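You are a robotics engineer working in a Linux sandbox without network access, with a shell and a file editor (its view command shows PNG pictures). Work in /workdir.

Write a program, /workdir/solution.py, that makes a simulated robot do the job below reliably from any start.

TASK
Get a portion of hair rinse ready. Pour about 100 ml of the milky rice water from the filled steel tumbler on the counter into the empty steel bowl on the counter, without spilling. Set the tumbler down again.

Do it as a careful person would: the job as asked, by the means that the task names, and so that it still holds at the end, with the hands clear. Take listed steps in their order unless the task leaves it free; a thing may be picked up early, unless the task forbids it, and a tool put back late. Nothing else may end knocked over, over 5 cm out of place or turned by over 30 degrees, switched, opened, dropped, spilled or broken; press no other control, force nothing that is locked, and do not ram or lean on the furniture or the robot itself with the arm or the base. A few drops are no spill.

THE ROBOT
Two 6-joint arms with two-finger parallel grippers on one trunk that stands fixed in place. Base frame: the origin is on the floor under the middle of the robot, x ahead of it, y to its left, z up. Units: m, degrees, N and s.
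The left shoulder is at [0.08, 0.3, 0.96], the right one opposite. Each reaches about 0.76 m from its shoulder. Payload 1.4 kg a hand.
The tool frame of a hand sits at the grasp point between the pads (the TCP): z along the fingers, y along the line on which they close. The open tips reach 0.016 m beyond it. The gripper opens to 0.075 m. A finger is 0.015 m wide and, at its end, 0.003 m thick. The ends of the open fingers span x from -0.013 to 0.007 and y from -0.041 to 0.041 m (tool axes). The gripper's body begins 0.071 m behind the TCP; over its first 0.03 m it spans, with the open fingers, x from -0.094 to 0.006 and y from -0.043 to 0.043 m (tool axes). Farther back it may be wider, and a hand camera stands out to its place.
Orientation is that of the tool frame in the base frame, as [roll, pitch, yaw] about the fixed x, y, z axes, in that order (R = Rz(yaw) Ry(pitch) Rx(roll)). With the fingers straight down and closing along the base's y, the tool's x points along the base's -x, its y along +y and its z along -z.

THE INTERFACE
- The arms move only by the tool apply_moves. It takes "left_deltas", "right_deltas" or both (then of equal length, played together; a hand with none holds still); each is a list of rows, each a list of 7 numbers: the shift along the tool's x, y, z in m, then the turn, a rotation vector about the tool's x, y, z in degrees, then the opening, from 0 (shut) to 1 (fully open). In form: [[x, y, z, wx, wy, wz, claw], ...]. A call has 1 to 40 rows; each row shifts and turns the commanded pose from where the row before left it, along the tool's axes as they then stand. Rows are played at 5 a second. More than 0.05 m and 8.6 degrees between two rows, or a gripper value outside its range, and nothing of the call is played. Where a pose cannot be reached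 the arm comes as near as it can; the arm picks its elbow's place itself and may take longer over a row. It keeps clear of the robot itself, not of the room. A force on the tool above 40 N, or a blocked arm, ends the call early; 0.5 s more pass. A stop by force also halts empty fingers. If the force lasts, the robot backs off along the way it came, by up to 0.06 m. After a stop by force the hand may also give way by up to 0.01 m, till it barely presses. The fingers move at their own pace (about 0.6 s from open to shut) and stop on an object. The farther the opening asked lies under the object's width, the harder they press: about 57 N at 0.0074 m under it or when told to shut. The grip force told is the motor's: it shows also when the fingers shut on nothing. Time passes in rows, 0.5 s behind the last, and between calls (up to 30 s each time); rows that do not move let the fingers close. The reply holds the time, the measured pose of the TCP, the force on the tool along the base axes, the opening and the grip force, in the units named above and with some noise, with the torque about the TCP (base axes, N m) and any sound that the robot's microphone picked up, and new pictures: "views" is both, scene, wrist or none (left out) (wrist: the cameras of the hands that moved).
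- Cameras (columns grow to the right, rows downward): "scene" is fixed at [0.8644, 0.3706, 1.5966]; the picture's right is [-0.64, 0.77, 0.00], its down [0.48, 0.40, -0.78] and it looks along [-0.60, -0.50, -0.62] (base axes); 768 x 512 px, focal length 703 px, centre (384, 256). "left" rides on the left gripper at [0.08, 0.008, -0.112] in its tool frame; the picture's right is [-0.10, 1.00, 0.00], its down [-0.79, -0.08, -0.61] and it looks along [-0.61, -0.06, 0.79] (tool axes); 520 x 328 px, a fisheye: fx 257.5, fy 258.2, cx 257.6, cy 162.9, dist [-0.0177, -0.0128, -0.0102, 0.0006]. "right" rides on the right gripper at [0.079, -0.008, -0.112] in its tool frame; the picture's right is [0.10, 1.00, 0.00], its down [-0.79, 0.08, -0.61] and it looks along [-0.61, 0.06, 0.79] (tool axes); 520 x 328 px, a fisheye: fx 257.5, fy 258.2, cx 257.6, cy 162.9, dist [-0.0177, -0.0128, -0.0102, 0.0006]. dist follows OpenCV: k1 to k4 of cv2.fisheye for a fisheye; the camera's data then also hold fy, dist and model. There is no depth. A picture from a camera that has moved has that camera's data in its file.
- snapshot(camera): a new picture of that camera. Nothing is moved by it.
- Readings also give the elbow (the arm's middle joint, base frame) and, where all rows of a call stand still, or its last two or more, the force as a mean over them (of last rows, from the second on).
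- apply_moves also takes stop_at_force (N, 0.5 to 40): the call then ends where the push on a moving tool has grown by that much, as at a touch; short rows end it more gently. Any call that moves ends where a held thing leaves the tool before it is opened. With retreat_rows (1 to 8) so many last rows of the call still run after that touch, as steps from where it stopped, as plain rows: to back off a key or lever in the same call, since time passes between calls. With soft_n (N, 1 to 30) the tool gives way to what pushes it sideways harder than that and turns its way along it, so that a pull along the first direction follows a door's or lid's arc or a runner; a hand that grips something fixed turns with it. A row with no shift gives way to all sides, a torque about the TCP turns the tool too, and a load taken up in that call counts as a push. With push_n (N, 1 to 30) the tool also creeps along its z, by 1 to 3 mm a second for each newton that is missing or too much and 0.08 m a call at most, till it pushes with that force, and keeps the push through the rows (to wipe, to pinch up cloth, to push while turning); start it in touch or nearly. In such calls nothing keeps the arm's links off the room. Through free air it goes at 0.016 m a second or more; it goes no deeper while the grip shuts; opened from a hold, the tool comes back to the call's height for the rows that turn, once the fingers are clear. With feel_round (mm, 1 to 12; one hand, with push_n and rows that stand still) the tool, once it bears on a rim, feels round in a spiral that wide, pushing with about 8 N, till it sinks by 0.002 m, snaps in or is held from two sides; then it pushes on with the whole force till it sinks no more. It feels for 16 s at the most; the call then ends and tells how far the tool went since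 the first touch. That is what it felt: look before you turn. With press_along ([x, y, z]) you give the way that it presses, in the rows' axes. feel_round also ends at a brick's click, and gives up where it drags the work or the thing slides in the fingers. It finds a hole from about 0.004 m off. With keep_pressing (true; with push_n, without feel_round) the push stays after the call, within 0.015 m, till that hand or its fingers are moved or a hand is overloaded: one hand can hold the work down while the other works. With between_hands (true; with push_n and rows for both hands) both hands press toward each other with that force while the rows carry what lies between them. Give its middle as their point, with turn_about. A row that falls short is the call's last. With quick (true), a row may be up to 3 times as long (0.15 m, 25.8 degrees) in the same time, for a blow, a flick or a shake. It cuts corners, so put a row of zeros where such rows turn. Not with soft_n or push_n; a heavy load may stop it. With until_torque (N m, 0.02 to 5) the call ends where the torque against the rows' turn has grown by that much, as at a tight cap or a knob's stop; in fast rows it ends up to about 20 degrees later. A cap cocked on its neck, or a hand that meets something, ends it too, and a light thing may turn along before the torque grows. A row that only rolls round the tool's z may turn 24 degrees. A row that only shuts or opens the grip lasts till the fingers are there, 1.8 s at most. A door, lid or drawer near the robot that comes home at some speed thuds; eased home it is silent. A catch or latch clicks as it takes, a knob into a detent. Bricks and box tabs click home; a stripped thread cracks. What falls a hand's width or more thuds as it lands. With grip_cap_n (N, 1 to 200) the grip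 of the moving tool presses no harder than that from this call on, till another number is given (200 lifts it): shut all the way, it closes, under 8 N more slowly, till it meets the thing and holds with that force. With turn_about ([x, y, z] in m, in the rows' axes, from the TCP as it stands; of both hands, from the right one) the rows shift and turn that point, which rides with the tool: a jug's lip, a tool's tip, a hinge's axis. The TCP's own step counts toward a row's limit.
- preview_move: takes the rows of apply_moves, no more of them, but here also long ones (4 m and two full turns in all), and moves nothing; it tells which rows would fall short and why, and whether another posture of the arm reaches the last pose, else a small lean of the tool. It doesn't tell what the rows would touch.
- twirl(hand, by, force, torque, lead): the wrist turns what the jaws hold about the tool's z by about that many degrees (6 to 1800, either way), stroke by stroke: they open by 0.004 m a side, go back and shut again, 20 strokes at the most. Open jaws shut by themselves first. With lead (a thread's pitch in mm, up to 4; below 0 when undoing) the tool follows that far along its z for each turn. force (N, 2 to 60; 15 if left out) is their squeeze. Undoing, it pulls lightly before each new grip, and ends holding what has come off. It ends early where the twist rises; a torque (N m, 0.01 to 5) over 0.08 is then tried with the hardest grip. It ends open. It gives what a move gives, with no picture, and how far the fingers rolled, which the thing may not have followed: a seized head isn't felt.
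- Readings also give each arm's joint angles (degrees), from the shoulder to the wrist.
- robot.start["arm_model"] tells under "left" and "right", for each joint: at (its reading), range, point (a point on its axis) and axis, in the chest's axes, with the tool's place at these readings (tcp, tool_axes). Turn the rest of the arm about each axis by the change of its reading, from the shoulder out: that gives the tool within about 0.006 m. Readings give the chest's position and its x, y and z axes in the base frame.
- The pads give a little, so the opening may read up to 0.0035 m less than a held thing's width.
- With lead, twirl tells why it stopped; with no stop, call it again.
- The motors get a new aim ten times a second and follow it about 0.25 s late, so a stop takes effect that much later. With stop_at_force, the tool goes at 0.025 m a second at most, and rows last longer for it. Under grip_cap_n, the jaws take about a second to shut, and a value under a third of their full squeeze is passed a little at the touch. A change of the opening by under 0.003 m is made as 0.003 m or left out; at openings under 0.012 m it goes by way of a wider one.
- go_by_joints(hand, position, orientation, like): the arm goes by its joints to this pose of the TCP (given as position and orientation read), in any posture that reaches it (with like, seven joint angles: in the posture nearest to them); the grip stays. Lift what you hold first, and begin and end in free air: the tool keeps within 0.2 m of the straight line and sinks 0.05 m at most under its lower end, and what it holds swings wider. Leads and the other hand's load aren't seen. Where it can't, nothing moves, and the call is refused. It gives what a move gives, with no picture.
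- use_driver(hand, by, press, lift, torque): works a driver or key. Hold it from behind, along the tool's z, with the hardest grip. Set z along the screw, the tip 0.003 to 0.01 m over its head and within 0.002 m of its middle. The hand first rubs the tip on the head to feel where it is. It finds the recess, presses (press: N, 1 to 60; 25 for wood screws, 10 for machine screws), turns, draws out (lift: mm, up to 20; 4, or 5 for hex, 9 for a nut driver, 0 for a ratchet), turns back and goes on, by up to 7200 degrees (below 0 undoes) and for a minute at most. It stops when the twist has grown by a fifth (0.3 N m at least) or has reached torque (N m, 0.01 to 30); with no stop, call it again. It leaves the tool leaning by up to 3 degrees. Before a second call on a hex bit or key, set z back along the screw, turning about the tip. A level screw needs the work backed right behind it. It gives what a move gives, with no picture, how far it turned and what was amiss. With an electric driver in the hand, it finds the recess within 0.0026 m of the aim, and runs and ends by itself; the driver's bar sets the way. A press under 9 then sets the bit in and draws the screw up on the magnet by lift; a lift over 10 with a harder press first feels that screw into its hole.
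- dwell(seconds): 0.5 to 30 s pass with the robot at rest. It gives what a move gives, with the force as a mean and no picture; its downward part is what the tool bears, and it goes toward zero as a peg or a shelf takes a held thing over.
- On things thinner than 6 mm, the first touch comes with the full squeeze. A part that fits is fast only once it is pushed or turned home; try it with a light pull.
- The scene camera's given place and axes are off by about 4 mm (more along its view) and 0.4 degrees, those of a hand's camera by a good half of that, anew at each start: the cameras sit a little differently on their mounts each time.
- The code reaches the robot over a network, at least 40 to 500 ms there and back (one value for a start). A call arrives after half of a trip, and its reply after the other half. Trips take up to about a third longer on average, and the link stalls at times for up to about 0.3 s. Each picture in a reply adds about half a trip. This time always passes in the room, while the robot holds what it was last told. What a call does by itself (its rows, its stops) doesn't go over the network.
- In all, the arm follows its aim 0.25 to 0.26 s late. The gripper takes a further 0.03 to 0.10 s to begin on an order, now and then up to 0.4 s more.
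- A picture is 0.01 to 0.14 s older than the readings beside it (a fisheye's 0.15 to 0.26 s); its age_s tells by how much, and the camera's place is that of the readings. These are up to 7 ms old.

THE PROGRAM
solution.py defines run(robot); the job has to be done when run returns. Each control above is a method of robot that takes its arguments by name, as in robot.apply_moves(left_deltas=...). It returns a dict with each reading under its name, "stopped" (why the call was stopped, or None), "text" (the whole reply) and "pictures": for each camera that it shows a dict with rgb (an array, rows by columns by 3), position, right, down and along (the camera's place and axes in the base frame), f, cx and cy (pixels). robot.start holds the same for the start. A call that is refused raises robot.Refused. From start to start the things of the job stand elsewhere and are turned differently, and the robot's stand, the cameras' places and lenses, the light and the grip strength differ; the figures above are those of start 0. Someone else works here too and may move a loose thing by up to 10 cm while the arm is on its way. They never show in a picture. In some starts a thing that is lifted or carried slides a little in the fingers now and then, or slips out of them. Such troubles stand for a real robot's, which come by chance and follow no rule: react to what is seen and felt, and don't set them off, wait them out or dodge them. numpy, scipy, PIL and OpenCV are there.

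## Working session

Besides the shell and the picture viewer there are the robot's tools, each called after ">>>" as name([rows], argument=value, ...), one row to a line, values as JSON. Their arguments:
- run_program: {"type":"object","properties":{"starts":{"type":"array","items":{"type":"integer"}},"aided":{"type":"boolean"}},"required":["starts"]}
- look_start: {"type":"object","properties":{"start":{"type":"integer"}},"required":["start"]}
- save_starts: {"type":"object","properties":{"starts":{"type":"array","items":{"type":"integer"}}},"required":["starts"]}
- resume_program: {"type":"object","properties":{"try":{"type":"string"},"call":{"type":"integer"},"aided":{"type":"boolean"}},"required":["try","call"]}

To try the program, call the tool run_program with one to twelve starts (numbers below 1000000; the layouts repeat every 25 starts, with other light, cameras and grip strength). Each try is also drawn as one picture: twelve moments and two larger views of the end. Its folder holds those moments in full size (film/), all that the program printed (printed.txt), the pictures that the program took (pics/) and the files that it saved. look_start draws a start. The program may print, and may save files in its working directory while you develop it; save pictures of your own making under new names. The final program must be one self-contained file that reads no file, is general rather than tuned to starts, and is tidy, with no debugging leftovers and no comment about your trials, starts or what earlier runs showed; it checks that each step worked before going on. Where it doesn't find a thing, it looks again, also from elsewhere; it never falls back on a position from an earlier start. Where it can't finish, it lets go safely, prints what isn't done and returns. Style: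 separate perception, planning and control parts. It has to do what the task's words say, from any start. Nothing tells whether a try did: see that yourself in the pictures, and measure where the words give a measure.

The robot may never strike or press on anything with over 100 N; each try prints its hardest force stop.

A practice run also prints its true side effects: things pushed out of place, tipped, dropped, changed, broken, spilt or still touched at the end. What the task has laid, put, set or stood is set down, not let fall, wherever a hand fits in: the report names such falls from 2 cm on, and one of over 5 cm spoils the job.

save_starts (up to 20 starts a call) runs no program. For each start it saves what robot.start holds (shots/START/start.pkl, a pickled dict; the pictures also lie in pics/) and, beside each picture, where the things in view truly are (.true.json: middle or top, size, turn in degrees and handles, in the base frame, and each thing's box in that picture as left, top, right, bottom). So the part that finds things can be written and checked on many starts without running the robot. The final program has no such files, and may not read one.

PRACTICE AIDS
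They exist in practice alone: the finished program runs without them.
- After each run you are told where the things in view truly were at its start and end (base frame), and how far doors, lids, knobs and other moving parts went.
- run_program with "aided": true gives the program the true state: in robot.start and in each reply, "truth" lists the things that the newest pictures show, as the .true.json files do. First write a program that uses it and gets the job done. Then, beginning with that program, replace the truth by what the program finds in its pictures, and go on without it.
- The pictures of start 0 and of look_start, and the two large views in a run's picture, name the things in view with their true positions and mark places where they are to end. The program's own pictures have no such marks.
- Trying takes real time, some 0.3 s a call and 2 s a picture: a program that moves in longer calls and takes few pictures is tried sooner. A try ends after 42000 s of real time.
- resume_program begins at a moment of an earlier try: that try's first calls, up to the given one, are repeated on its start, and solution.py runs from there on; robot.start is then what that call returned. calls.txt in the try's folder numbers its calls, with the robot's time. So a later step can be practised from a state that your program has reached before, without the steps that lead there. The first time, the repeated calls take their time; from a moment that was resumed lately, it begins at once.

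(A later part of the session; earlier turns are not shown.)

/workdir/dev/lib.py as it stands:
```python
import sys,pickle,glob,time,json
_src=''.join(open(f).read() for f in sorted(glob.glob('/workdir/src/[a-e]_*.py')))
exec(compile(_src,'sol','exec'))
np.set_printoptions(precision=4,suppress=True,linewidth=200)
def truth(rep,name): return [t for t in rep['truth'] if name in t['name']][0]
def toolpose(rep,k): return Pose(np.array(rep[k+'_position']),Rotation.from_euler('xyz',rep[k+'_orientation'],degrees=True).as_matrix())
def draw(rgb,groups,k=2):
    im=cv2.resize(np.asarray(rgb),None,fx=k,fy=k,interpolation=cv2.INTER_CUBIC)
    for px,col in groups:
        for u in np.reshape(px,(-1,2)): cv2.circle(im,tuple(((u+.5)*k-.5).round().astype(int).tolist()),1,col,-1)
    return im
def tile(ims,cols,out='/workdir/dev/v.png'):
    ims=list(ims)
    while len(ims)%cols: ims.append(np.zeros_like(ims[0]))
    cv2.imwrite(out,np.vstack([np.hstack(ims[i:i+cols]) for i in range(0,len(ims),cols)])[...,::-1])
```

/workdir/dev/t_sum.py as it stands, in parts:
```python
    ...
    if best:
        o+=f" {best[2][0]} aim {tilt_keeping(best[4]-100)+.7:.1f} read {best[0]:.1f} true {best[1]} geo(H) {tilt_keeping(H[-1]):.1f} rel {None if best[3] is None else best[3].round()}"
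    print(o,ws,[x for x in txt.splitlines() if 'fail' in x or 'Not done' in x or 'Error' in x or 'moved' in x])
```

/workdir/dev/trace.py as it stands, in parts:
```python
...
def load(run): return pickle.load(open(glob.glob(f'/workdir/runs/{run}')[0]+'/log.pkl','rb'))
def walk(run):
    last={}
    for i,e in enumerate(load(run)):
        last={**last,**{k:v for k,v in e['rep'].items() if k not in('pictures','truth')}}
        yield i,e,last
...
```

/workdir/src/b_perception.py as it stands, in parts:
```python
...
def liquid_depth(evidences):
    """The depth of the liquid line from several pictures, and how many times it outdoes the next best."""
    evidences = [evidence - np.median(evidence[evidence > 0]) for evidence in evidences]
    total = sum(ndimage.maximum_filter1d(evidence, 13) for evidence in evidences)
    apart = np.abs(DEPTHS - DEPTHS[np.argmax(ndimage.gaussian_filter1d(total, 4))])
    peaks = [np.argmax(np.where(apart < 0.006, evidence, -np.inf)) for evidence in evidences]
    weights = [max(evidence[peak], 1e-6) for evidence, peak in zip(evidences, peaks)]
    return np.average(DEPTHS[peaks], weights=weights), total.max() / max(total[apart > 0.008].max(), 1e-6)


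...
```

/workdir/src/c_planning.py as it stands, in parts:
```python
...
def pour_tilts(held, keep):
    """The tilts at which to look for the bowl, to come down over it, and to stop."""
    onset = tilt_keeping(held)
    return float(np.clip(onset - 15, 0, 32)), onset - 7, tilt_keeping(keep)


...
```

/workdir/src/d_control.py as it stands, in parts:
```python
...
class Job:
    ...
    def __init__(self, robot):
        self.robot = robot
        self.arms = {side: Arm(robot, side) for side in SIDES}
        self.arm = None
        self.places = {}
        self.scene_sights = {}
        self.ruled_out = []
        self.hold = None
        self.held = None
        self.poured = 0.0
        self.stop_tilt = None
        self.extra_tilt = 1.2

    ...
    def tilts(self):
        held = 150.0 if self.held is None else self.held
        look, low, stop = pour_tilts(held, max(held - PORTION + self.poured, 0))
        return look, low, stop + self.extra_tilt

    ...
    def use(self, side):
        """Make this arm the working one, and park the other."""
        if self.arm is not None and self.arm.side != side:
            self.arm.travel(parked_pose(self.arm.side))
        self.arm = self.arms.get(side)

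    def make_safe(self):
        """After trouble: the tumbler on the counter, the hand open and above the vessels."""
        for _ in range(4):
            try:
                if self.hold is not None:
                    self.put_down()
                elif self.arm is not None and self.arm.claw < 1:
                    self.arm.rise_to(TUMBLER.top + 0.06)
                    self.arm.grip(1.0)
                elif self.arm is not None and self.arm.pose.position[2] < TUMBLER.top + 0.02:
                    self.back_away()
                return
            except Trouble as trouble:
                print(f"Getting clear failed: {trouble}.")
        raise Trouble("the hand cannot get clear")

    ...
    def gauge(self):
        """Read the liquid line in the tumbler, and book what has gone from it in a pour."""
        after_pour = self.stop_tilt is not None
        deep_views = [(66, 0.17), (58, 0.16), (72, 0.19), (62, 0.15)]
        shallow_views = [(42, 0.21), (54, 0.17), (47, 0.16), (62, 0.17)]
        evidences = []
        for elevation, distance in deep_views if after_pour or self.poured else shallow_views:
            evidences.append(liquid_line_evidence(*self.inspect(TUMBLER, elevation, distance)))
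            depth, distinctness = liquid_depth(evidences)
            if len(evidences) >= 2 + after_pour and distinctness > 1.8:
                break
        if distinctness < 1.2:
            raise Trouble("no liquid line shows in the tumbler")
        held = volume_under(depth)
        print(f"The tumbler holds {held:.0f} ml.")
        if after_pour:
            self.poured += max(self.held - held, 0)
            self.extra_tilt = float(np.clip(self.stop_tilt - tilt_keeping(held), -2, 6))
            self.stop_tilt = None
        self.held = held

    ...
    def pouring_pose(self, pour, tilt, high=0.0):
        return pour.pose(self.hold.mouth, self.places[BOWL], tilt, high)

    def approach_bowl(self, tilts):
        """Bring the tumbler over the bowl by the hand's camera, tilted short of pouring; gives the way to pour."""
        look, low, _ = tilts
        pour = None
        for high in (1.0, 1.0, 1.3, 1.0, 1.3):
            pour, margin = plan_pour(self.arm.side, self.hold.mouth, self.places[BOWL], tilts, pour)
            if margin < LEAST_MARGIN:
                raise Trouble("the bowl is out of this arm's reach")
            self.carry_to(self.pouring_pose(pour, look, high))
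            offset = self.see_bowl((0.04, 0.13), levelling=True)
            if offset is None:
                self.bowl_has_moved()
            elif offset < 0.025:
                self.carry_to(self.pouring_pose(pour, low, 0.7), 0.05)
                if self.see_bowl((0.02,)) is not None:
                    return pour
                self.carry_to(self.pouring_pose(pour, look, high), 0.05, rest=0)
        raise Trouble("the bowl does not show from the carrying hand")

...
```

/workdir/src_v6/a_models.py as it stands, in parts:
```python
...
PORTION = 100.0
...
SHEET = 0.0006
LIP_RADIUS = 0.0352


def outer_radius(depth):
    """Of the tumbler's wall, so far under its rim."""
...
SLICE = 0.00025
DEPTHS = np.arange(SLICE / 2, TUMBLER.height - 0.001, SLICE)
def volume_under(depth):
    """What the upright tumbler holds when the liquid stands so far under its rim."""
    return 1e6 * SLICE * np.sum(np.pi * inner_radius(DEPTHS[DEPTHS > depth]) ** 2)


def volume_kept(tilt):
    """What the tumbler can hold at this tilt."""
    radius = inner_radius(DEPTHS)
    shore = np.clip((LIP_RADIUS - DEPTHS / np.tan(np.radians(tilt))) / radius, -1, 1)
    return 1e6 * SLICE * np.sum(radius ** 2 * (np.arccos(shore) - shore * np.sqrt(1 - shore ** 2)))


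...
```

View /workdir/dev/v.png

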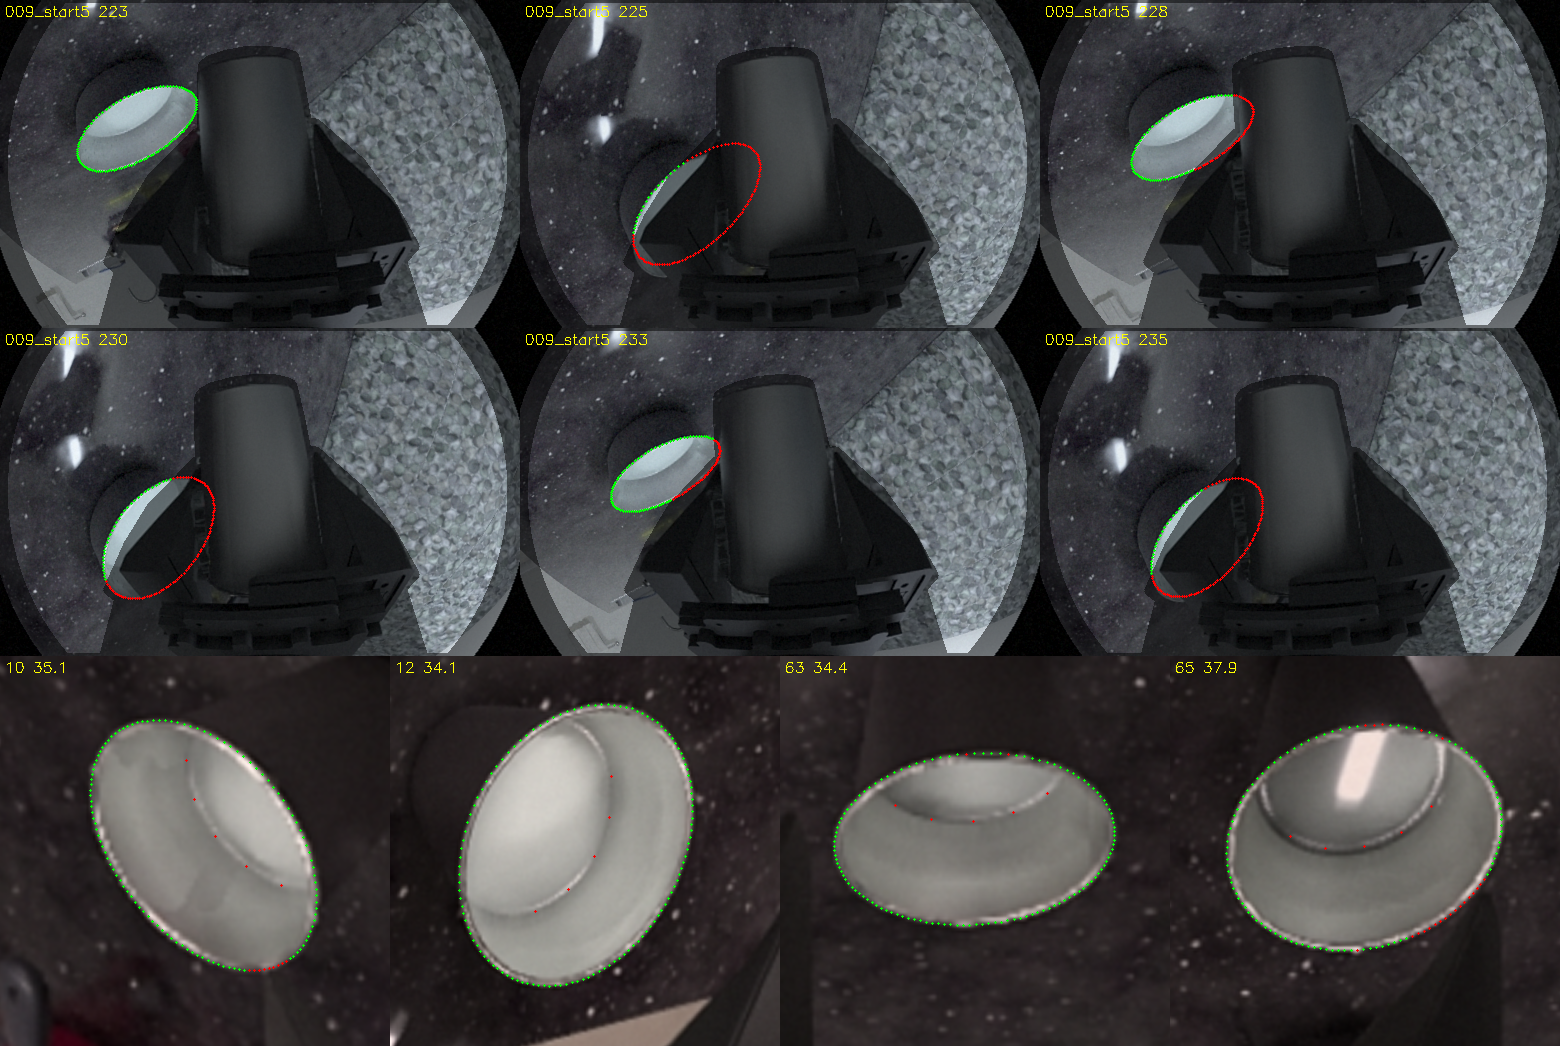

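```bash
cd /workdir; python3 - <<'EOF'
def edit(p,pairs):
    s=open(p).read()
    for a,b in pairs:
        assert s.count(a)==1,(a,s.count(a)); s=s.replace(a,b)
    open(p,'w').write(s)
edit('src/a_models.py',[
("LIP_RADIUS = 0.0352\n","LIP_RADIUS = 0.0352\nCAPACITY = 0.92e6  # millilitres that the tumbler takes for each cubic metre of its plain cone\nCLING_ANGLE = 1.7  # the liquid clings to the lip as if the tilt were so much less\n"),
("return 1e6 * SLICE * np.sum(np.pi","return CAPACITY * SLICE * np.sum(np.pi"),
("return 1e6 * SLICE * np.sum(radius","return CAPACITY * SLICE * np.sum(radius"),
])
edit('src/b_perception.py',[
('''    peaks = [np.argmax(np.where(apart < 0.006, evidence, -np.inf)) for evidence in evidences]
    weights = [max(evidence[peak], 1e-6) for evidence, peak in zip(evidences, peaks)]
    return np.average(DEPTHS[peaks], weights=weights), total.max() / max(total[apart > 0.008].max(), 1e-6)
''','''    near = np.where(apart < 0.006, evidences, -np.inf)
    telling = near[near.max(1) >= 0.3 * near.max()]
    return np.median(DEPTHS[telling.argmax(1)]), total.max() / max(total[apart > 0.008].max(), 1e-6)
''')])
edit('src/d_control.py',[
("self.extra_tilt = 1.2","self.extra_tilt = CLING_ANGLE"),
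("held = 150.0 if","held = 1.3 * PORTION if"),
("len(evidences) >= 2 + after_pour and","len(evidences) >= 3 and"),
("self.pouring_pose(pour, low, 0.7), 0.05)","self.pouring_pose(pour, min(low, look + 8), 0.7), 0.05)"),
("for _ in range(4):\n            self.use(side)","for _ in range(4):\n            self.use(side)"),
("rest=7)","rest=10)"),
])
EOF
cd dev; python3 t_gauge.py '007*' '009*' | sed 's/([0-9.]*)>/>/g' | cut -c1-330; python3 -c "
from lib import *
print(volume_under(.033),volume_under(.0375),pour_tilts(135,35),pour_tilts(124,24),pour_tilts(45,30))"; sed -i 's/tilt_keeping(best\[4\]-100)+.7/tilt_keeping(best[4]-100)+1.7/; s/geo(H) {tilt_keeping(H\[-1\]):.1f}/byTilt {H[0]-volume_kept((best[1] or best[0])-1.7):.0f} byGauge {H[0]-H[-1]:.0f}/' t_sum.py; cd ..; python3 dev/build.py pour
```

```text
007_start0 | g1 e41 36.4>36.4(1.7) | g1 e53 36.4>36.4(2.7) | g2 e63 72.9>72.9(2.6) | g2 e54 73.4>73.1(3.3)
007_start5 | g1 e43 33.4>33.4(2.8) | g1 e56 33.4>33.4(4.0) | g2 e65 71.4>71.4(1.6) | g2 e58 69.9>70.6(2.0)
007_start6 | g1 e33 33.4>33.4(3.3) | g1 e45 33.1>33.2(5.9) | g2 e63 76.1>76.1(2.5) | g2 e60 77.9>77.0(2.5)
007_start7 | g1 e38 36.4>36.4(2.8) | g1 e47 35.4>35.9(3.9) | g2 e60 75.1>75.1(3.0) | g2 e59 75.1>75.1(4.3)
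007_start8 | g1 e35 32.9>32.9(2.2) | g1 e52 33.1>33.0(4.1) | g2 e63 73.1>73.1(2.2) | g2 e59 78.9>76.0(2.2)
007_start9 | g1 e39 36.6>36.6(1.9) | g1 e51 36.4>36.5(3.7) | g2 e57 79.1>79.1(3.9) | g2 e51 81.1>80.1(5.4)
009_start5 | g1 e40 33.4>33.4(4.8) | g1 e51 32.6>33.0(6.6) | g2 e36 33.1>33.1(1.7) | g2 e44 32.6>32.9(4.0) | g3 e59 67.1>67.1(7.1) | g3 e47 68.1>67.6(11.0) | g3 e64 66.4>67.1(12.2) | g4 e57 79.9>79.9(4.0) | g4 e46 77.6>78.8(3.1) | g4 e65 74.9>77.6(3.9)
009_start55 | g1 e39 35.1>35.1(2.6) | g1 e53 34.1>34.6(4.8) | g2 e37 34.4>34.4(1.6) | g2 e50 37.9>36.1(4.2) | g3 e59 64.1>64.1(4.7) | g3 e48 65.6>64.9(8.5) | g3 e64 63.9>64.1(4.9) | g4 e58 77.4>77.4(2.9) | g4 e46 78.6>78.0(4.7) | g4 e64 78.9>78.6(4.1) | g5 e57 85.4>85.4(1.9) | g5 e45 80.9>85.4(2.8) | g5 e63 88.6>87.0(2.1)
135.38036220834135 123.4263041716497 (29.441319114976324, 37.441319114976324, 69.5387071025802) (32.0, 40.95033209810297, 72.601347411261) (32.0, 60.00644460796407, 70.88330379340962)
```

>>> run_program(starts=[10,11,12,13,14,15,16,17,18,19], aided=true)

```text
start 10: the program ran to its end; ended at 133 s after 57 calls; force stops 0; side effects: none; picture: runs/010_start10/film.png
truly, at the start (base frame, m): steel tumbler middle [0.523, -0.184, 0.928], turned 29.0 degrees; steel bowl middle [0.527, 0.147, 0.906], turned 87.0 degrees; top drawer unit drawer middle [0.652, -0.425, 0.755], slid to 0.0 (shut 0.0, open 0.475); second drawer unit drawer middle [0.652, -0.425, 0.605], slid to 0.0 (shut 0.0, open 0.475); kitchen scale middle [0.79, 0.415, 0.889], turned -88.0 degrees; left pot cupboard door middle [0.454, 0.449, 0.475], turned to 0.0 degrees (shut 0.0, open 94.0)
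truly, at the end (base frame, m): steel tumbler middle [0.526, -0.183, 0.928], turned 29.0 degrees; steel bowl middle [0.527, 0.147, 0.906], turned 87.0 degrees
truly, parts that move: top drawer unit drawer slides from 0 (shut) to 475 (open) mm: 0 at the start, 0 to 0 on the way, 0 at the end; second drawer unit drawer slides from 0 (shut) to 475 (open) mm: 0 at the start, 0 to 0 on the way, 0 at the end; left pot cupboard door turns from 0 (shut) to 94 (open) degrees: 0 at the start, 0 to 0 on the way, 0 at the end
The tumbler holds 129 ml.
The tumbler holds 29 ml.
Done: about 100 ml are in the bowl, and the tumbler stands on the counter.

start 11: the program ran to its end; ended at 241 s after 107 calls; force stops 0; side effects: spilled 8 ml or g; something was spilt; picture: runs/010_start11/film.png
truly, at the start (base frame, m): steel tumbler middle [0.586, -0.221, 0.928], turned 6.0 degrees; steel bowl middle [0.585, 0.18, 0.906], turned 5.0 degrees; top drawer unit drawer middle [0.752, -0.225, 0.755], slid to 0.0 (shut 0.0, open 0.475); right pot cupboard door middle [0.554, 0.251, 0.475], turned to 0.0 degrees (shut 0.0, open 94.0)
truly, at the end (base frame, m): steel tumbler middle [0.597, -0.066, 0.928], turned 52.0 degrees; steel bowl middle [0.585, 0.18, 0.906], turned 5.0 degrees
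truly, parts that move: top drawer unit drawer slides from 0 (shut) to 475 (open) mm: 0 at the start, 0 to 0 on the way, 0 at the end; right pot cupboard door turns from 0 (shut) to 94 (open) degrees: 0 at the start, 0 to 0 on the way, 0 at the end; second drawer unit drawer slides from 0 (shut) to 475 (open) mm: 0 at the start, 0 to 0 on the way, 0 at the end; kitchen scale tare button slides from 0 (shut) to 2 (open) mm: -0 at the start, -0 to -0 on the way, -0 at the end
The tumbler holds 133 ml.
A step failed: the tumbler slipped from the fingers.
The tumbler holds 123 ml.
The tumbler holds 19 ml.
Done: about 104 ml are in the bowl, and the tumbler stands on the counter.

start 12: the program ran to its end; ended at 171 s after 57 calls; force stops 0; side effects: none; picture: runs/010_start12/film.png
truly, at the start (base frame, m): steel tumbler middle [0.512, -0.157, 0.928], turned -178.0 degrees; steel bowl middle [0.614, 0.146, 0.906], turned 76.0 degrees; top drawer unit drawer middle [0.702, -0.175, 0.755], slid to 0.0 (shut 0.0, open 0.475); right pot cupboard door middle [0.504, 0.301, 0.475], turned to 0.0 degrees (shut 0.0, open 94.0); second drawer unit drawer middle [0.702, -0.175, 0.605], slid to 0.0 (shut 0.0, open 0.475)
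truly, at the end (base frame, m): steel tumbler middle [0.516, -0.164, 0.928], turned -177.0 degrees; steel bowl middle [0.614, 0.146, 0.906], turned 77.0 degrees
truly, parts that move: top drawer unit drawer slides from 0 (shut) to 475 (open) mm: 0 at the start, 0 to 0 on the way, 0 at the end; right pot cupboard door turns from 0 (shut) to 94 (open) degrees: 0 at the start, 0 to 0 on the way, 0 at the end; second drawer unit drawer slides from 0 (shut) to 475 (open) mm: 0 at the start, 0 to 0 on the way, 0 at the end
The tumbler holds 127 ml.
The tumbler holds 16 ml.
Done: about 111 ml are in the bowl, and the tumbler stands on the counter.

start 13: the program ran to its end; ended at 5 s after 2 calls; force stops 0; side effects: none; picture: runs/010_start13/film.png
truly, at the start (base frame, m): steel tumbler middle [0.361, 0.131, 0.928], turned 57.0 degrees; steel bowl middle [0.401, 0.296, 0.906], turned 156.0 degrees; top drawer unit drawer middle [0.552, -0.225, 0.755], slid to 0.0 (shut 0.0, open 0.475); second drawer unit drawer middle [0.552, -0.225, 0.605], slid to 0.0 (shut 0.0, open 0.475); kitchen scale tare button middle [0.606, 0.557, 0.899], slid to -0.0 (shut 0.0, open 0.002)
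truly, at the end (base frame, m): steel tumbler middle [0.361, 0.131, 0.928], turned 57.0 degrees; steel bowl middle [0.401, 0.296, 0.906], turned 156.0 degrees
truly, parts that move: top drawer unit drawer slides from 0 (shut) to 475 (open) mm: 0 at the start, 0 to 0 on the way, 0 at the end; second drawer unit drawer slides from 0 (shut) to 475 (open) mm: 0 at the start, 0 to 0 on the way, 0 at the end; kitchen scale tare button slides from 0 (shut) to 2 (open) mm: -0 at the start, -0 to -0 on the way, -0 at the end
Not done: there is no way for the hand to its next place. About 0 ml of 100 are known to be in the bowl.

start 14: the program ran to its end; ended at 268 s after 93 calls; force stops 0; side effects: none; picture: runs/010_start14/film.png
truly, at the start (base frame, m): steel tumbler middle [0.492, -0.116, 0.928], turned 41.0 degrees; steel bowl middle [0.68, 0.133, 0.906], turned -38.0 degrees; top drawer unit drawer middle [0.602, -0.275, 0.755], slid to 0.0 (shut 0.0, open 0.475); kitchen scale tare button middle [0.656, 0.507, 0.899], slid to -0.0 (shut 0.0, open 0.002); second drawer unit drawer middle [0.602, -0.275, 0.605], slid to 0.0 (shut 0.0, open 0.475); right pot cupboard door middle [0.404, 0.201, 0.475], turned to 0.0 degrees (shut 0.0, open 94.0)
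truly, at the end (base frame, m): steel tumbler middle [0.492, -0.131, 0.928], turned 42.0 degrees; steel bowl middle [0.68, 0.133, 0.906], turned -38.0 degrees
truly, parts that move: top drawer unit drawer slides from 0 (shut) to 475 (open) mm: 0 at the start, 0 to 0 on the way, 0 at the end; kitchen scale tare button slides from 0 (shut) to 2 (open) mm: -0 at the start, -0 to -0 on the way, -0 at the end; second drawer unit drawer slides from 0 (shut) to 475 (open) mm: 0 at the start, 0 to 0 on the way, 0 at the end; right pot cupboard door turns from 0 (shut) to 94 (open) degrees: 0 at the start, 0 to 0 on the way, 0 at the end
The tumbler holds 130 ml.
A step failed: the tumbler does not show where it is looked for.
The tumbler holds 25 ml.
Done: about 105 ml are in the bowl, and the tumbler stands on the counter.

start 15: the program ran to its end; ended at 200 s after 85 calls; force stops 0; side effects: none; picture: runs/010_start15/film.png
truly, at the start (base frame, m): steel tumbler middle [0.586, -0.188, 0.928], turned 137.0 degrees; steel bowl middle [0.594, 0.193, 0.906], turned -22.0 degrees; top drawer unit drawer middle [0.752, -0.125, 0.755], slid to 0.0 (shut 0.0, open 0.475); right pot cupboard door middle [0.554, 0.351, 0.475], turned to 0.0 degrees (shut 0.0, open 94.0)
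truly, at the end (base frame, m): steel tumbler middle [0.597, -0.053, 0.928], turned 148.0 degrees; steel bowl middle [0.594, 0.193, 0.906], turned -22.0 degrees
truly, parts that move: top drawer unit drawer slides from 0 (shut) to 475 (open) mm: 0 at the start, 0 to 0 on the way, 0 at the end; right pot cupboard door turns from 0 (shut) to 94 (open) degrees: 0 at the start, 0 to 0 on the way, 0 at the end; second drawer unit drawer slides from 0 (shut) to 475 (open) mm: 0 at the start, 0 to 0 on the way, 0 at the end
The tumbler holds 130 ml.
The tumbler holds 31 ml.
Done: about 99 ml are in the bowl, and the tumbler stands on the counter.

start 16: the program ran to its end; ended at 142 s after 57 calls; force stops 0; side effects: none; picture: runs/010_start16/film.png
truly, at the start (base frame, m): steel tumbler middle [0.484, -0.02, 0.928], turned -53.0 degrees; steel bowl middle [0.445, 0.149, 0.906], turned 39.0 degrees; top drawer unit drawer middle [0.552, -0.225, 0.755], slid to 0.0 (shut 0.0, open 0.475); second drawer unit drawer middle [0.552, -0.225, 0.605], slid to 0.0 (shut 0.0, open 0.475); right pot cupboard door middle [0.354, 0.251, 0.475], turned to 0.0 degrees (shut 0.0, open 94.0); kitchen scale tare button middle [0.606, 0.557, 0.899], slid to -0.0 (shut 0.0, open 0.002)
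truly, at the end (base frame, m): steel tumbler middle [0.487, -0.018, 0.928], turned -53.0 degrees; steel bowl middle [0.445, 0.149, 0.906], turned 39.0 degrees; kitchen scale tare button middle [0.606, 0.557, 0.899], slid to -0.0 (shut 0.0, open 0.002)
truly, parts that move: top drawer unit drawer slides from 0 (shut) to 475 (open) mm: 0 at the start, 0 to 0 on the way, 0 at the end; second drawer unit drawer slides from 0 (shut) to 475 (open) mm: 0 at the start, 0 to 0 on the way, 0 at the end; right pot cupboard door turns from 0 (shut) to 94 (open) degrees: 0 at the start, 0 to 0 on the way, 0 at the end; kitchen scale tare button slides from 0 (shut) to 2 (open) mm: -0 at the start, -0 to -0 on the way, -0 at the end
The tumbler holds 133 ml.
The tumbler holds 39 ml.
Done: about 94 ml are in the bowl, and the tumbler stands on the counter.

start 17: the program ran to its end; ended at 134 s after 57 calls; force stops 0; side effects: none; picture: runs/010_start17/film.png
truly, at the start (base frame, m): steel tumbler middle [0.631, -0.14, 0.928], turned -92.0 degrees; steel bowl middle [0.507, 0.173, 0.906], turned -33.0 degrees; top drawer unit drawer middle [0.602, -0.175, 0.755], slid to 0.0 (shut 0.0, open 0.475); right pot cupboard door middle [0.404, 0.301, 0.475], turned to 0.0 degrees (shut 0.0, open 94.0); second drawer unit drawer middle [0.602, -0.175, 0.605], slid to 0.0 (shut 0.0, open 0.475)
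truly, at the end (base frame, m): steel tumbler middle [0.641, -0.138, 0.928], turned -92.0 degrees; steel bowl middle [0.507, 0.173, 0.906], turned -33.0 degrees; kitchen scale tare button middle [0.656, 0.607, 0.899], slid to -0.0 (shut 0.0, open 0.002)
truly, parts that move: top drawer unit drawer slides from 0 (shut) to 475 (open) mm: 0 at the start, 0 to 0 on the way, 0 at the end; right pot cupboard door turns from 0 (shut) to 94 (open) degrees: 0 at the start, 0 to 0 on the way, 0 at the end; second drawer unit drawer slides from 0 (shut) to 475 (open) mm: 0 at the start, 0 to 0 on the way, 0 at the end; kitchen scale tare button slides from 0 (shut) to 2 (open) mm: -0 at the start, -0 to -0 on the way, -0 at the end; spray button slides from 0 (shut) to 6 (open) mm: -0 at the start, -0 to -0 on the way, -0 at the end
The tumbler holds 130 ml.
The tumbler holds 26 ml.
Done: about 104 ml are in the bowl, and the tumbler stands on the counter.

start 18: the program ran to its end; ended at 146 s after 67 calls; force stops 0; side effects: none; picture: runs/010_start18/film.png
truly, at the start (base frame, m): steel tumbler middle [0.555, -0.361, 0.928], turned -48.0 degrees; steel bowl middle [0.458, -0.027, 0.906], turned 104.0 degrees; right pot cupboard door middle [0.404, 0.251, 0.475], turned to 0.0 degrees (shut 0.0, open 94.0); kitchen scale tare button middle [0.656, 0.557, 0.899], slid to -0.0 (shut 0.0, open 0.002); left store cupboard door middle [0.404, -0.661, 0.475], turned to 0.0 degrees (shut 0.0, open 94.0)
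truly, at the end (base frame, m): steel tumbler middle [0.557, -0.364, 0.928], turned -46.0 degrees; steel bowl middle [0.458, -0.027, 0.906], turned 104.0 degrees
truly, parts that move: right pot cupboard door turns from 0 (shut) to 94 (open) degrees: 0 at the start, 0 to 0 on the way, 0 at the end; kitchen scale tare button slides from 0 (shut) to 2 (open) mm: -0 at the start, -0 to -0 on the way, -0 at the end; left store cupboard door turns from 0 (shut) to 94 (open) degrees: 0 at the start, 0 to 0 on the way, 0 at the end; top drawer unit drawer slides from 0 (shut) to 475 (open) mm: 0 at the start, 0 to 0 on the way, 0 at the end; spray button slides from 0 (shut) to 6 (open) mm: -0 at the start, -0 to -0 on the way, -0 at the end; dial turns from 0 (shut) to 355 (open) degrees: 0 at the start, 0 to 0 on the way, 0 at the end; second drawer unit drawer slides from 0 (shut) to 475 (open) mm: 0 at the start, 0 to 0 on the way, 0 at the end
The tumbler holds 124 ml.
A step failed: the bowl is no longer where it was.
The tumbler holds 27 ml.
Done: about 97 ml are in the bowl, and the tumbler stands on the counter.

start 19: the program ran to its end; ended at 139 s after 59 calls; force stops 0; side effects: none; picture: runs/010_start19/film.png
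truly, at the start (base frame, m): steel tumbler middle [0.583, -0.187, 0.928], turned 104.0 degrees; steel bowl middle [0.466, 0.041, 0.906], turned 169.0 degrees; top drawer unit drawer middle [0.552, -0.225, 0.755], slid to 0.0 (shut 0.0, open 0.475); second drawer unit drawer middle [0.552, -0.225, 0.605], slid to 0.0 (shut 0.0, open 0.475); right pot cupboard door middle [0.354, 0.251, 0.475], turned to 0.0 degrees (shut 0.0, open 94.0); kitchen scale tare button middle [0.606, 0.557, 0.899], slid to -0.0 (shut 0.0, open 0.002)
truly, at the end (base frame, m): steel tumbler middle [0.589, -0.186, 0.928], turned 104.0 degrees; steel bowl middle [0.466, 0.041, 0.906], turned 169.0 degrees; kitchen scale tare button middle [0.606, 0.557, 0.899], slid to -0.0 (shut 0.0, open 0.002)
truly, parts that move: top drawer unit drawer slides from 0 (shut) to 475 (open) mm: 0 at the start, 0 to 0 on the way, 0 at the end; second drawer unit drawer slides from 0 (shut) to 475 (open) mm: 0 at the start, 0 to 0 on the way, 0 at the end; right pot cupboard door turns from 0 (shut) to 94 (open) degrees: 0 at the start, 0 to 0 on the way, 0 at the end; kitchen scale tare button slides from 0 (shut) to 2 (open) mm: -0 at the start, -0 to -0 on the way, -0 at the end; spray button slides from 0 (shut) to 6 (open) mm: -0 at the start, -0 to -0 on the way, -0 at the end
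The tumbler holds 124 ml.
The tumbler holds 21 ml.
Done: about 103 ml are in the bowl, and the tumbler stands on the counter.
```

```bash
cd /workdir/dev; python3 t_sum.py '010*' | cut -c1-210; python3 trace.py 010_start11 15 40 | cut -c1-170; echo; python3 trace.py 010_start14 42 95 | grep -v "^.*[0-9]s put_down" | cut -c1-120 | awk 'NR%2==0'; python3 - <<'EOF'
from trace import *
L=list(walk('010_start13'))
for i,e,l in L: print(i,e['tag'],l['left_position'],l['left_orientation'],l['right_position'],l['right_orientation'])
for s in range(25):
    st=pickle.load(open(f'/workdir/shots/{s}/start.pkl','rb')); print(s,st['left_position'],np.round(st['left_orientation']),st['right_position'],np.round(st['right_orientation']))
EOF
```

```text
010_start10 held [129.0, 29.0] r aim 72.8 read 72.7 true 72 byTilt 97 byGauge 100 rel [-1. -1. -4.] [63.3] []
010_start11 held [133.0, 123.0, 19.0] l aim 74.7 read 74.8 true 75 byTilt 111 byGauge 114 rel [ 2.  3. -4.] [63.8, 0.0, 63.3, 64.4, 63.0, 62.2, 61.5] ['A step failed: the tumbler slipped from the fingers.']
010_start12 held [127.0, 16.0] l aim 73.5 read 73.5 true 75 byTilt 105 byGauge 111 rel [ 4. -1.  7.] [63.3] []
010_start13 held [] [] ['Not done: there is no way for the hand to its next place. About 0 ml of 100 are known to be in the bowl.']
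010_start14 held [130.0, 25.0] l aim 72.6 read 72.3 true 74 byTilt 105 byGauge 105 rel [ 0. -5.  6.] [63.6] ['A step failed: the tumbler does not show where it is looked for.']
010_start15 held [130.0, 31.0] l aim 72.6 read 72.8 true 72 byTilt 98 byGauge 99 rel [ 1. -4.  6.] [63.7, 63.4] []
010_start16 held [133.0, 39.0] r aim 71.7 read 71.4 true 71 byTilt 97 byGauge 94 rel [-1. -0. -5.] [64.4, 64.0] []
010_start17 held [130.0, 26.0] r aim 72.6 read 73.0 true 75 byTilt 108 byGauge 104 rel [ 2. -1.  1.] [62.9] []
010_start18 held [124.0, 27.0] r aim 74.3 read 74.1 true 74 byTilt 99 byGauge 97 rel [ 5.  1. -4.] [64.1] ['A step failed: the bowl is no longer where it was.']
010_start19 held [124.0, 21.0] r aim 74.3 read 74.1 true 74 byTilt 99 byGauge 103 rel [-3. -3. -5.] [63.6, 63.2, 62.4] []
15 41s take r [ 523 -220 1012] w75.0 Fz-0 T [0.587, -0.214, 0.928] 0 dB [  9  -6 -13]
16 41s take r [ 523 -220 1012] w75.0 Fz-0 T [0.587, -0.214, 0.928] 0 dB [  9  -6 -13]
17 41s take/bowl_has_moved/scan_scene r [ 523 -220 1012] w75.0 Fz-0 T [0.587, -0.214, 0.928] 0 dB [  9  -6 -13]
18 45s take r [ 541 -210  923] w75.0 Fz3 T [0.587, -0.214, 0.928] 0 dB [  9  -6 -13]
19 45s take r [ 541 -210  923] w75.0 Fz3 T [0.587, -0.214, 0.928] 0 dB [  9  -6 -13]
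20 47s take r [ 541 -213  926] w75.0 Fz-2 T [0.587, -0.214, 0.928] 0 dB [  9  -6 -13]
21 49s take r [ 564 -213  954] w75.0 Fz-0 T [0.587, -0.214, 0.928] 0 dB [  9  -6 -13]
22 50s take r [ 580 -210  944] w75.0 Fz-0 T [0.587, -0.214, 0.928] 0 dB [  9  -6 -13]
23 52s take r [ 591 -208  944] w75.0 Fz0 T [0.587, -0.214, 0.928] 0 dB [  9  -6 -13]
24 54s take/grip r [ 591 -208  944] w63.8 Fz2 T [0.587, -0.211, 0.928] 2 dB [  9  -6 -13]
25 56s take r [ 587 -210  947] w63.8 Fz-5 tilt 1.8 true 2 dpos [ -6  -2 -12] dB [  9  -6 -13]
26 58s take r [ 588 -212 1024] w63.8 Fz-4 tilt 0.2 true 2 dpos [ -5  -2 -13] dB [  9  -6 -13]
27 60s put_down r [ 585 -112 1067] w0.0 Fz1 tilt 4.5 true 0 dpos [   0  -29 -133] dB [  9  -6 -13] STOP stopped in row 8 (right hand): the held thing left the tool; the c
28 63s make_safe/grip r [ 585 -113 1067] w74.8 Fz1 T [0.585, -0.141, 0.928] 0 dB [  9  -6 -13]
29 68s inspect r [ 537  117 1077] w74.8 Fz-3 T [0.585, -0.141, 0.928] 0 dB [  9  -6 -13]
30 68s inspect r [ 537  117 1077] w74.8 Fz-3 T [0.585, -0.141, 0.928] 0 dB [  9  -6 -13]
31 72s gauge/inspect r [ 545 -211 1030] w74.8 Fz-0 T [0.585, -0.141, 0.928] 0 dB [  8  -7 -12]
32 72s gauge/inspect r [ 545 -211 1030] w74.8 Fz-0 T [0.585, -0.141, 0.928] 0 dB [  8  -7 -12]
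33 75s gauge/inspect r [ 540 -148 1031] w74.8 Fz-2 T [0.585, -0.141, 0.928] 0 dB [  8  -7 -12]
34 75s gauge/inspect r [ 540 -148 1031] w74.8 Fz-2 T [0.585, -0.141, 0.928] 0 dB [  8  -7 -12]
35 78s gauge/inspect r [ 622 -123 1065] w74.8 Fz1 T [0.585, -0.141, 0.928] 0 dB [  8  -7 -12]
36 78s gauge/inspect r [ 622 -123 1065] w74.8 Fz1 T [0.585, -0.141, 0.928] 0 dB [  8  -7 -12]
37 80s gauge/inspect r [ 607 -120 1048] w74.8 Fz-0 T [0.585, -0.141, 0.928] 0 dB [  8  -7 -12]
38 80s gauge/inspect r [ 607 -120 1048] w74.8 Fz-0 T [0.585, -0.141, 0.928] 0 dB [  8  -7 -12]
39 85s take r [ 526 -149 1026] w74.8 Fz0 T [0.585, -0.141, 0.928] 0 dB [  8  -7 -12]
40 85s take r [ 526 -149 1026] w74.8 Fz0 T [0.585, -0.141, 0.928] 0 dB [  8  -7 -12]

51 115s gauge/inspect l [ 525 -151 1088] w74.9 Fz-2 T [0.492, -0.131, 0.928] 0 dB [  6  -6 -20]
53 123s gauge/inspect/seek/use l [ 290  460 1037] w74.9 Fz-1 T [0.492, -0.131, 0.928] 0 dB [  6  -6 -20]
55 128s gauge/inspect/seek r [ 460 -198 1123] w74.9 Fz-2 T [0.492, -0.131, 0.928] 0 dB [  6  -6 -20]
57 142s gauge/inspect l [ 482 -176 1091] w74.9 Fz-1 T [0.492, -0.131, 0.928] 0 dB [  6  -6 -20]
59 151s gauge/inspect l [ 511 -126 1080] w74.9 Fz-1 T [0.492, -0.131, 0.928] 0 dB [  6  -6 -20]
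61 153s gauge/inspect l [ 518 -133 1081] w74.9 Fz-1 T [0.492, -0.131, 0.928] 0 dB [  6  -6 -20]
63 161s gauge/inspect/seek/use l [ 290  460 1042] w74.9 Fz-2 T [0.492, -0.131, 0.928] 0 dB [  6  -6 -20]
65 166s gauge/inspect/seek r [ 457 -195 1122] w74.9 Fz-5 T [0.492, -0.131, 0.928] 0 dB [  6  -6 -20]
67 178s gauge/inspect l [ 533 -134 1082] w74.9 Fz-2 T [0.492, -0.131, 0.928] 0 dB [  6  -6 -20]
69 178s gauge/inspect/seek/scan_scene l [ 533 -134 1082] w74.9 Fz-2 T [0.492, -0.131, 0.928] 0 dB [  6  -6 -20]
71 191s gauge/inspect/seek r [ 472 -198 1123] w74.9 Fz-4 T [0.492, -0.131, 0.928] 0 dB [  6  -6 -20]
73 197s gauge/inspect/use r [ 292 -459 1081] w74.9 Fz0 T [0.492, -0.131, 0.928] 0 dB [  6  -6 -20]
75 203s gauge/inspect l [ 534 -136 1083] w74.9 Fz-0 T [0.492, -0.131, 0.928] 0 dB [  6  -6 -20]
77 211s gauge/inspect/seek/use l [ 291  461 1044] w74.9 Fz0 T [0.492, -0.131, 0.928] 0 dB [  6  -6 -20]
79 217s gauge/inspect/seek r [ 473 -198 1124] w74.9 Fz-3 T [0.492, -0.131, 0.928] 0 dB [  6  -6 -20]
81 228s gauge/inspect l [ 534 -135 1083] w74.9 Fz-0 T [0.492, -0.131, 0.928] 0 dB [  6  -6 -20]
83 228s gauge/inspect/seek/scan_scene l [ 534 -135 1083] w74.9 Fz-0 T [0.492, -0.131, 0.928] 0 dB [  6  -6 -20]
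85 242s gauge/inspect/seek r [ 472 -198 1124] w74.9 Fz-4 T [0.492, -0.131, 0.928] 0 dB [  6  -6 -20]
87 250s gauge/inspect r [ 550 -136 1067] w74.9 Fz0 T [0.492, -0.131, 0.928] 0 dB [  6  -6 -20]
89 257s gauge/inspect r [ 515 -129 1044] w74.9 Fz-2 T [0.492, -0.131, 0.928] 0 dB [  6  -6 -20]
91 261s gauge/inspect r [ 494  -98 1050] w74.9 Fz2 T [0.492, -0.131, 0.928] 0 dB [  6  -6 -20]
93 268s use r [ 292 -460 1074] w74.9 Fz-2 T [0.492, -0.131, 0.928] 0 dB [  6  -6 -20]
0 start [0.2363, 0.4622, 1.0337] [179.7, -0.3, -179.6] [0.2992, -0.2444, 0.8842] [179.7, 0.0, 180.0]
1  [0.2363, 0.4622, 1.0337] [179.7, -0.3, -179.6] [0.2984, -0.2442, 0.9856] [179.8, -0.7, -180.0]
2  [0.2363, 0.4622, 1.0337] [179.7, -0.3, -179.7] [0.2879, -0.4597, 1.0987] [180.0, 29.5, 144.9]
3 end [0.2363, 0.4622, 1.0337] [179.7, -0.3, -179.7] [0.2879, -0.4597, 1.0987] [180.0, 29.5, 144.9]
0 [0.3079, 0.3025, 0.885] [ 180.    1. -180.] [0.3064, -0.3022, 0.8847] [-180.    0.  180.]
1 [0.3029, 0.3001, 0.8934] [180.  -0. 179.] [0.3061, -0.2996, 0.8841] [-180.    0. -179.]
2 [0.3977, 0.3008, 0.8866] [-180.    0.  180.] [0.3975, -0.2999, 0.8854] [-180.    0. -180.]
3 [0.2991, 0.2462, 0.8843] [ 180.    0. -180.] [0.2924, -0.3782, 0.8842] [-180.    0. -180.]
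4 [0.3974, 0.3028, 0.8864] [180.   0. 180.] [0.3976, -0.2988, 0.8855] [-180.    0. -179.]
5 [0.2995, 0.2444, 0.8845] [-180.    0. -180.] [0.2963, -0.2465, 0.8843] [-180.   -1.  180.]
6 [0.3968, 0.2998, 0.8857] [180.   0. 179.] [0.3976, -0.297, 0.8843] [ 180.    0. -180.]
7 [0.3931, 0.3005, 0.8886] [-180.   -1.  180.] [0.3976, -0.2975, 0.8843] [ 180.    0. -180.]
8 [0.3966, 0.2995, 0.8853] [180.  -0. 179.] [0.3987, -0.3029, 0.8845] [-180.    0. -180.]
9 [0.2913, 0.3776, 0.8844] [180.  -0. 180.] [0.3002, -0.2448, 0.8843] [180.   0. 180.]
10 [0.3978, 0.3, 0.8861] [179.   0. 179.] [0.3947, -0.3022, 0.8851] [-180.   -0. -180.]
11 [0.3975, 0.3011, 0.886] [180.   0. 180.] [0.3988, -0.301, 0.8843] [180.   0. 180.]
12 [0.3998, 0.2998, 0.8852] [180.   1. 179.] [0.3982, -0.2974, 0.8843] [ 180.    0. -180.]
13 [0.2363, 0.4622, 1.0337] [ 180.   -0. -180.] [0.2992, -0.2444, 0.8842] [180.   0. 180.]
14 [0.3083, 0.2974, 0.8857] [-180.    1.  180.] [0.3086, -0.302, 0.8849] [-180.    1. -180.]
15 [0.3968, 0.3005, 0.8843] [-180.    0. -180.] [0.3972, -0.3011, 0.8844] [-180.    0. -180.]
16 [0.299, 0.2461, 0.8838] [180.   0. 180.] [0.299, -0.2439, 0.8842] [-180.    0. -180.]
17 [0.3079, 0.2983, 0.8853] [-180.    1.  179.] [0.3085, -0.2997, 0.8849] [180.   1. 180.]
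18 [0.3054, 0.3003, 0.8842] [-180.    0. -180.] [0.2288, -0.6074, 0.8855] [-179.   -0.  180.]
19 [0.2989, 0.2456, 0.8846] [ 180.    0. -180.] [0.299, -0.2466, 0.8839] [-180.    0. -180.]
20 [0.3053, 0.2999, 0.8847] [180.   0. 180.] [0.302, -0.3016, 0.8841] [-180.   -1. -180.]
21 [0.2925, 0.3759, 0.8845] [-180.    0.  180.] [0.3054, -0.3005, 0.8844] [180.   0. 180.]
22 [0.3935, 0.2975, 0.8933] [-180.   -1.  179.] [0.3971, -0.3007, 0.8851] [180.   0. 180.]
23 [0.3963, 0.2997, 0.887] [180.  -0. 179.] [0.3972, -0.3017, 0.8853] [180.   0. 180.]
24 [0.3051, 0.2431, 0.8912] [-179.    1.  180.] [0.2486, -0.5932, 0.8887] [-179.    0.  180.]
```

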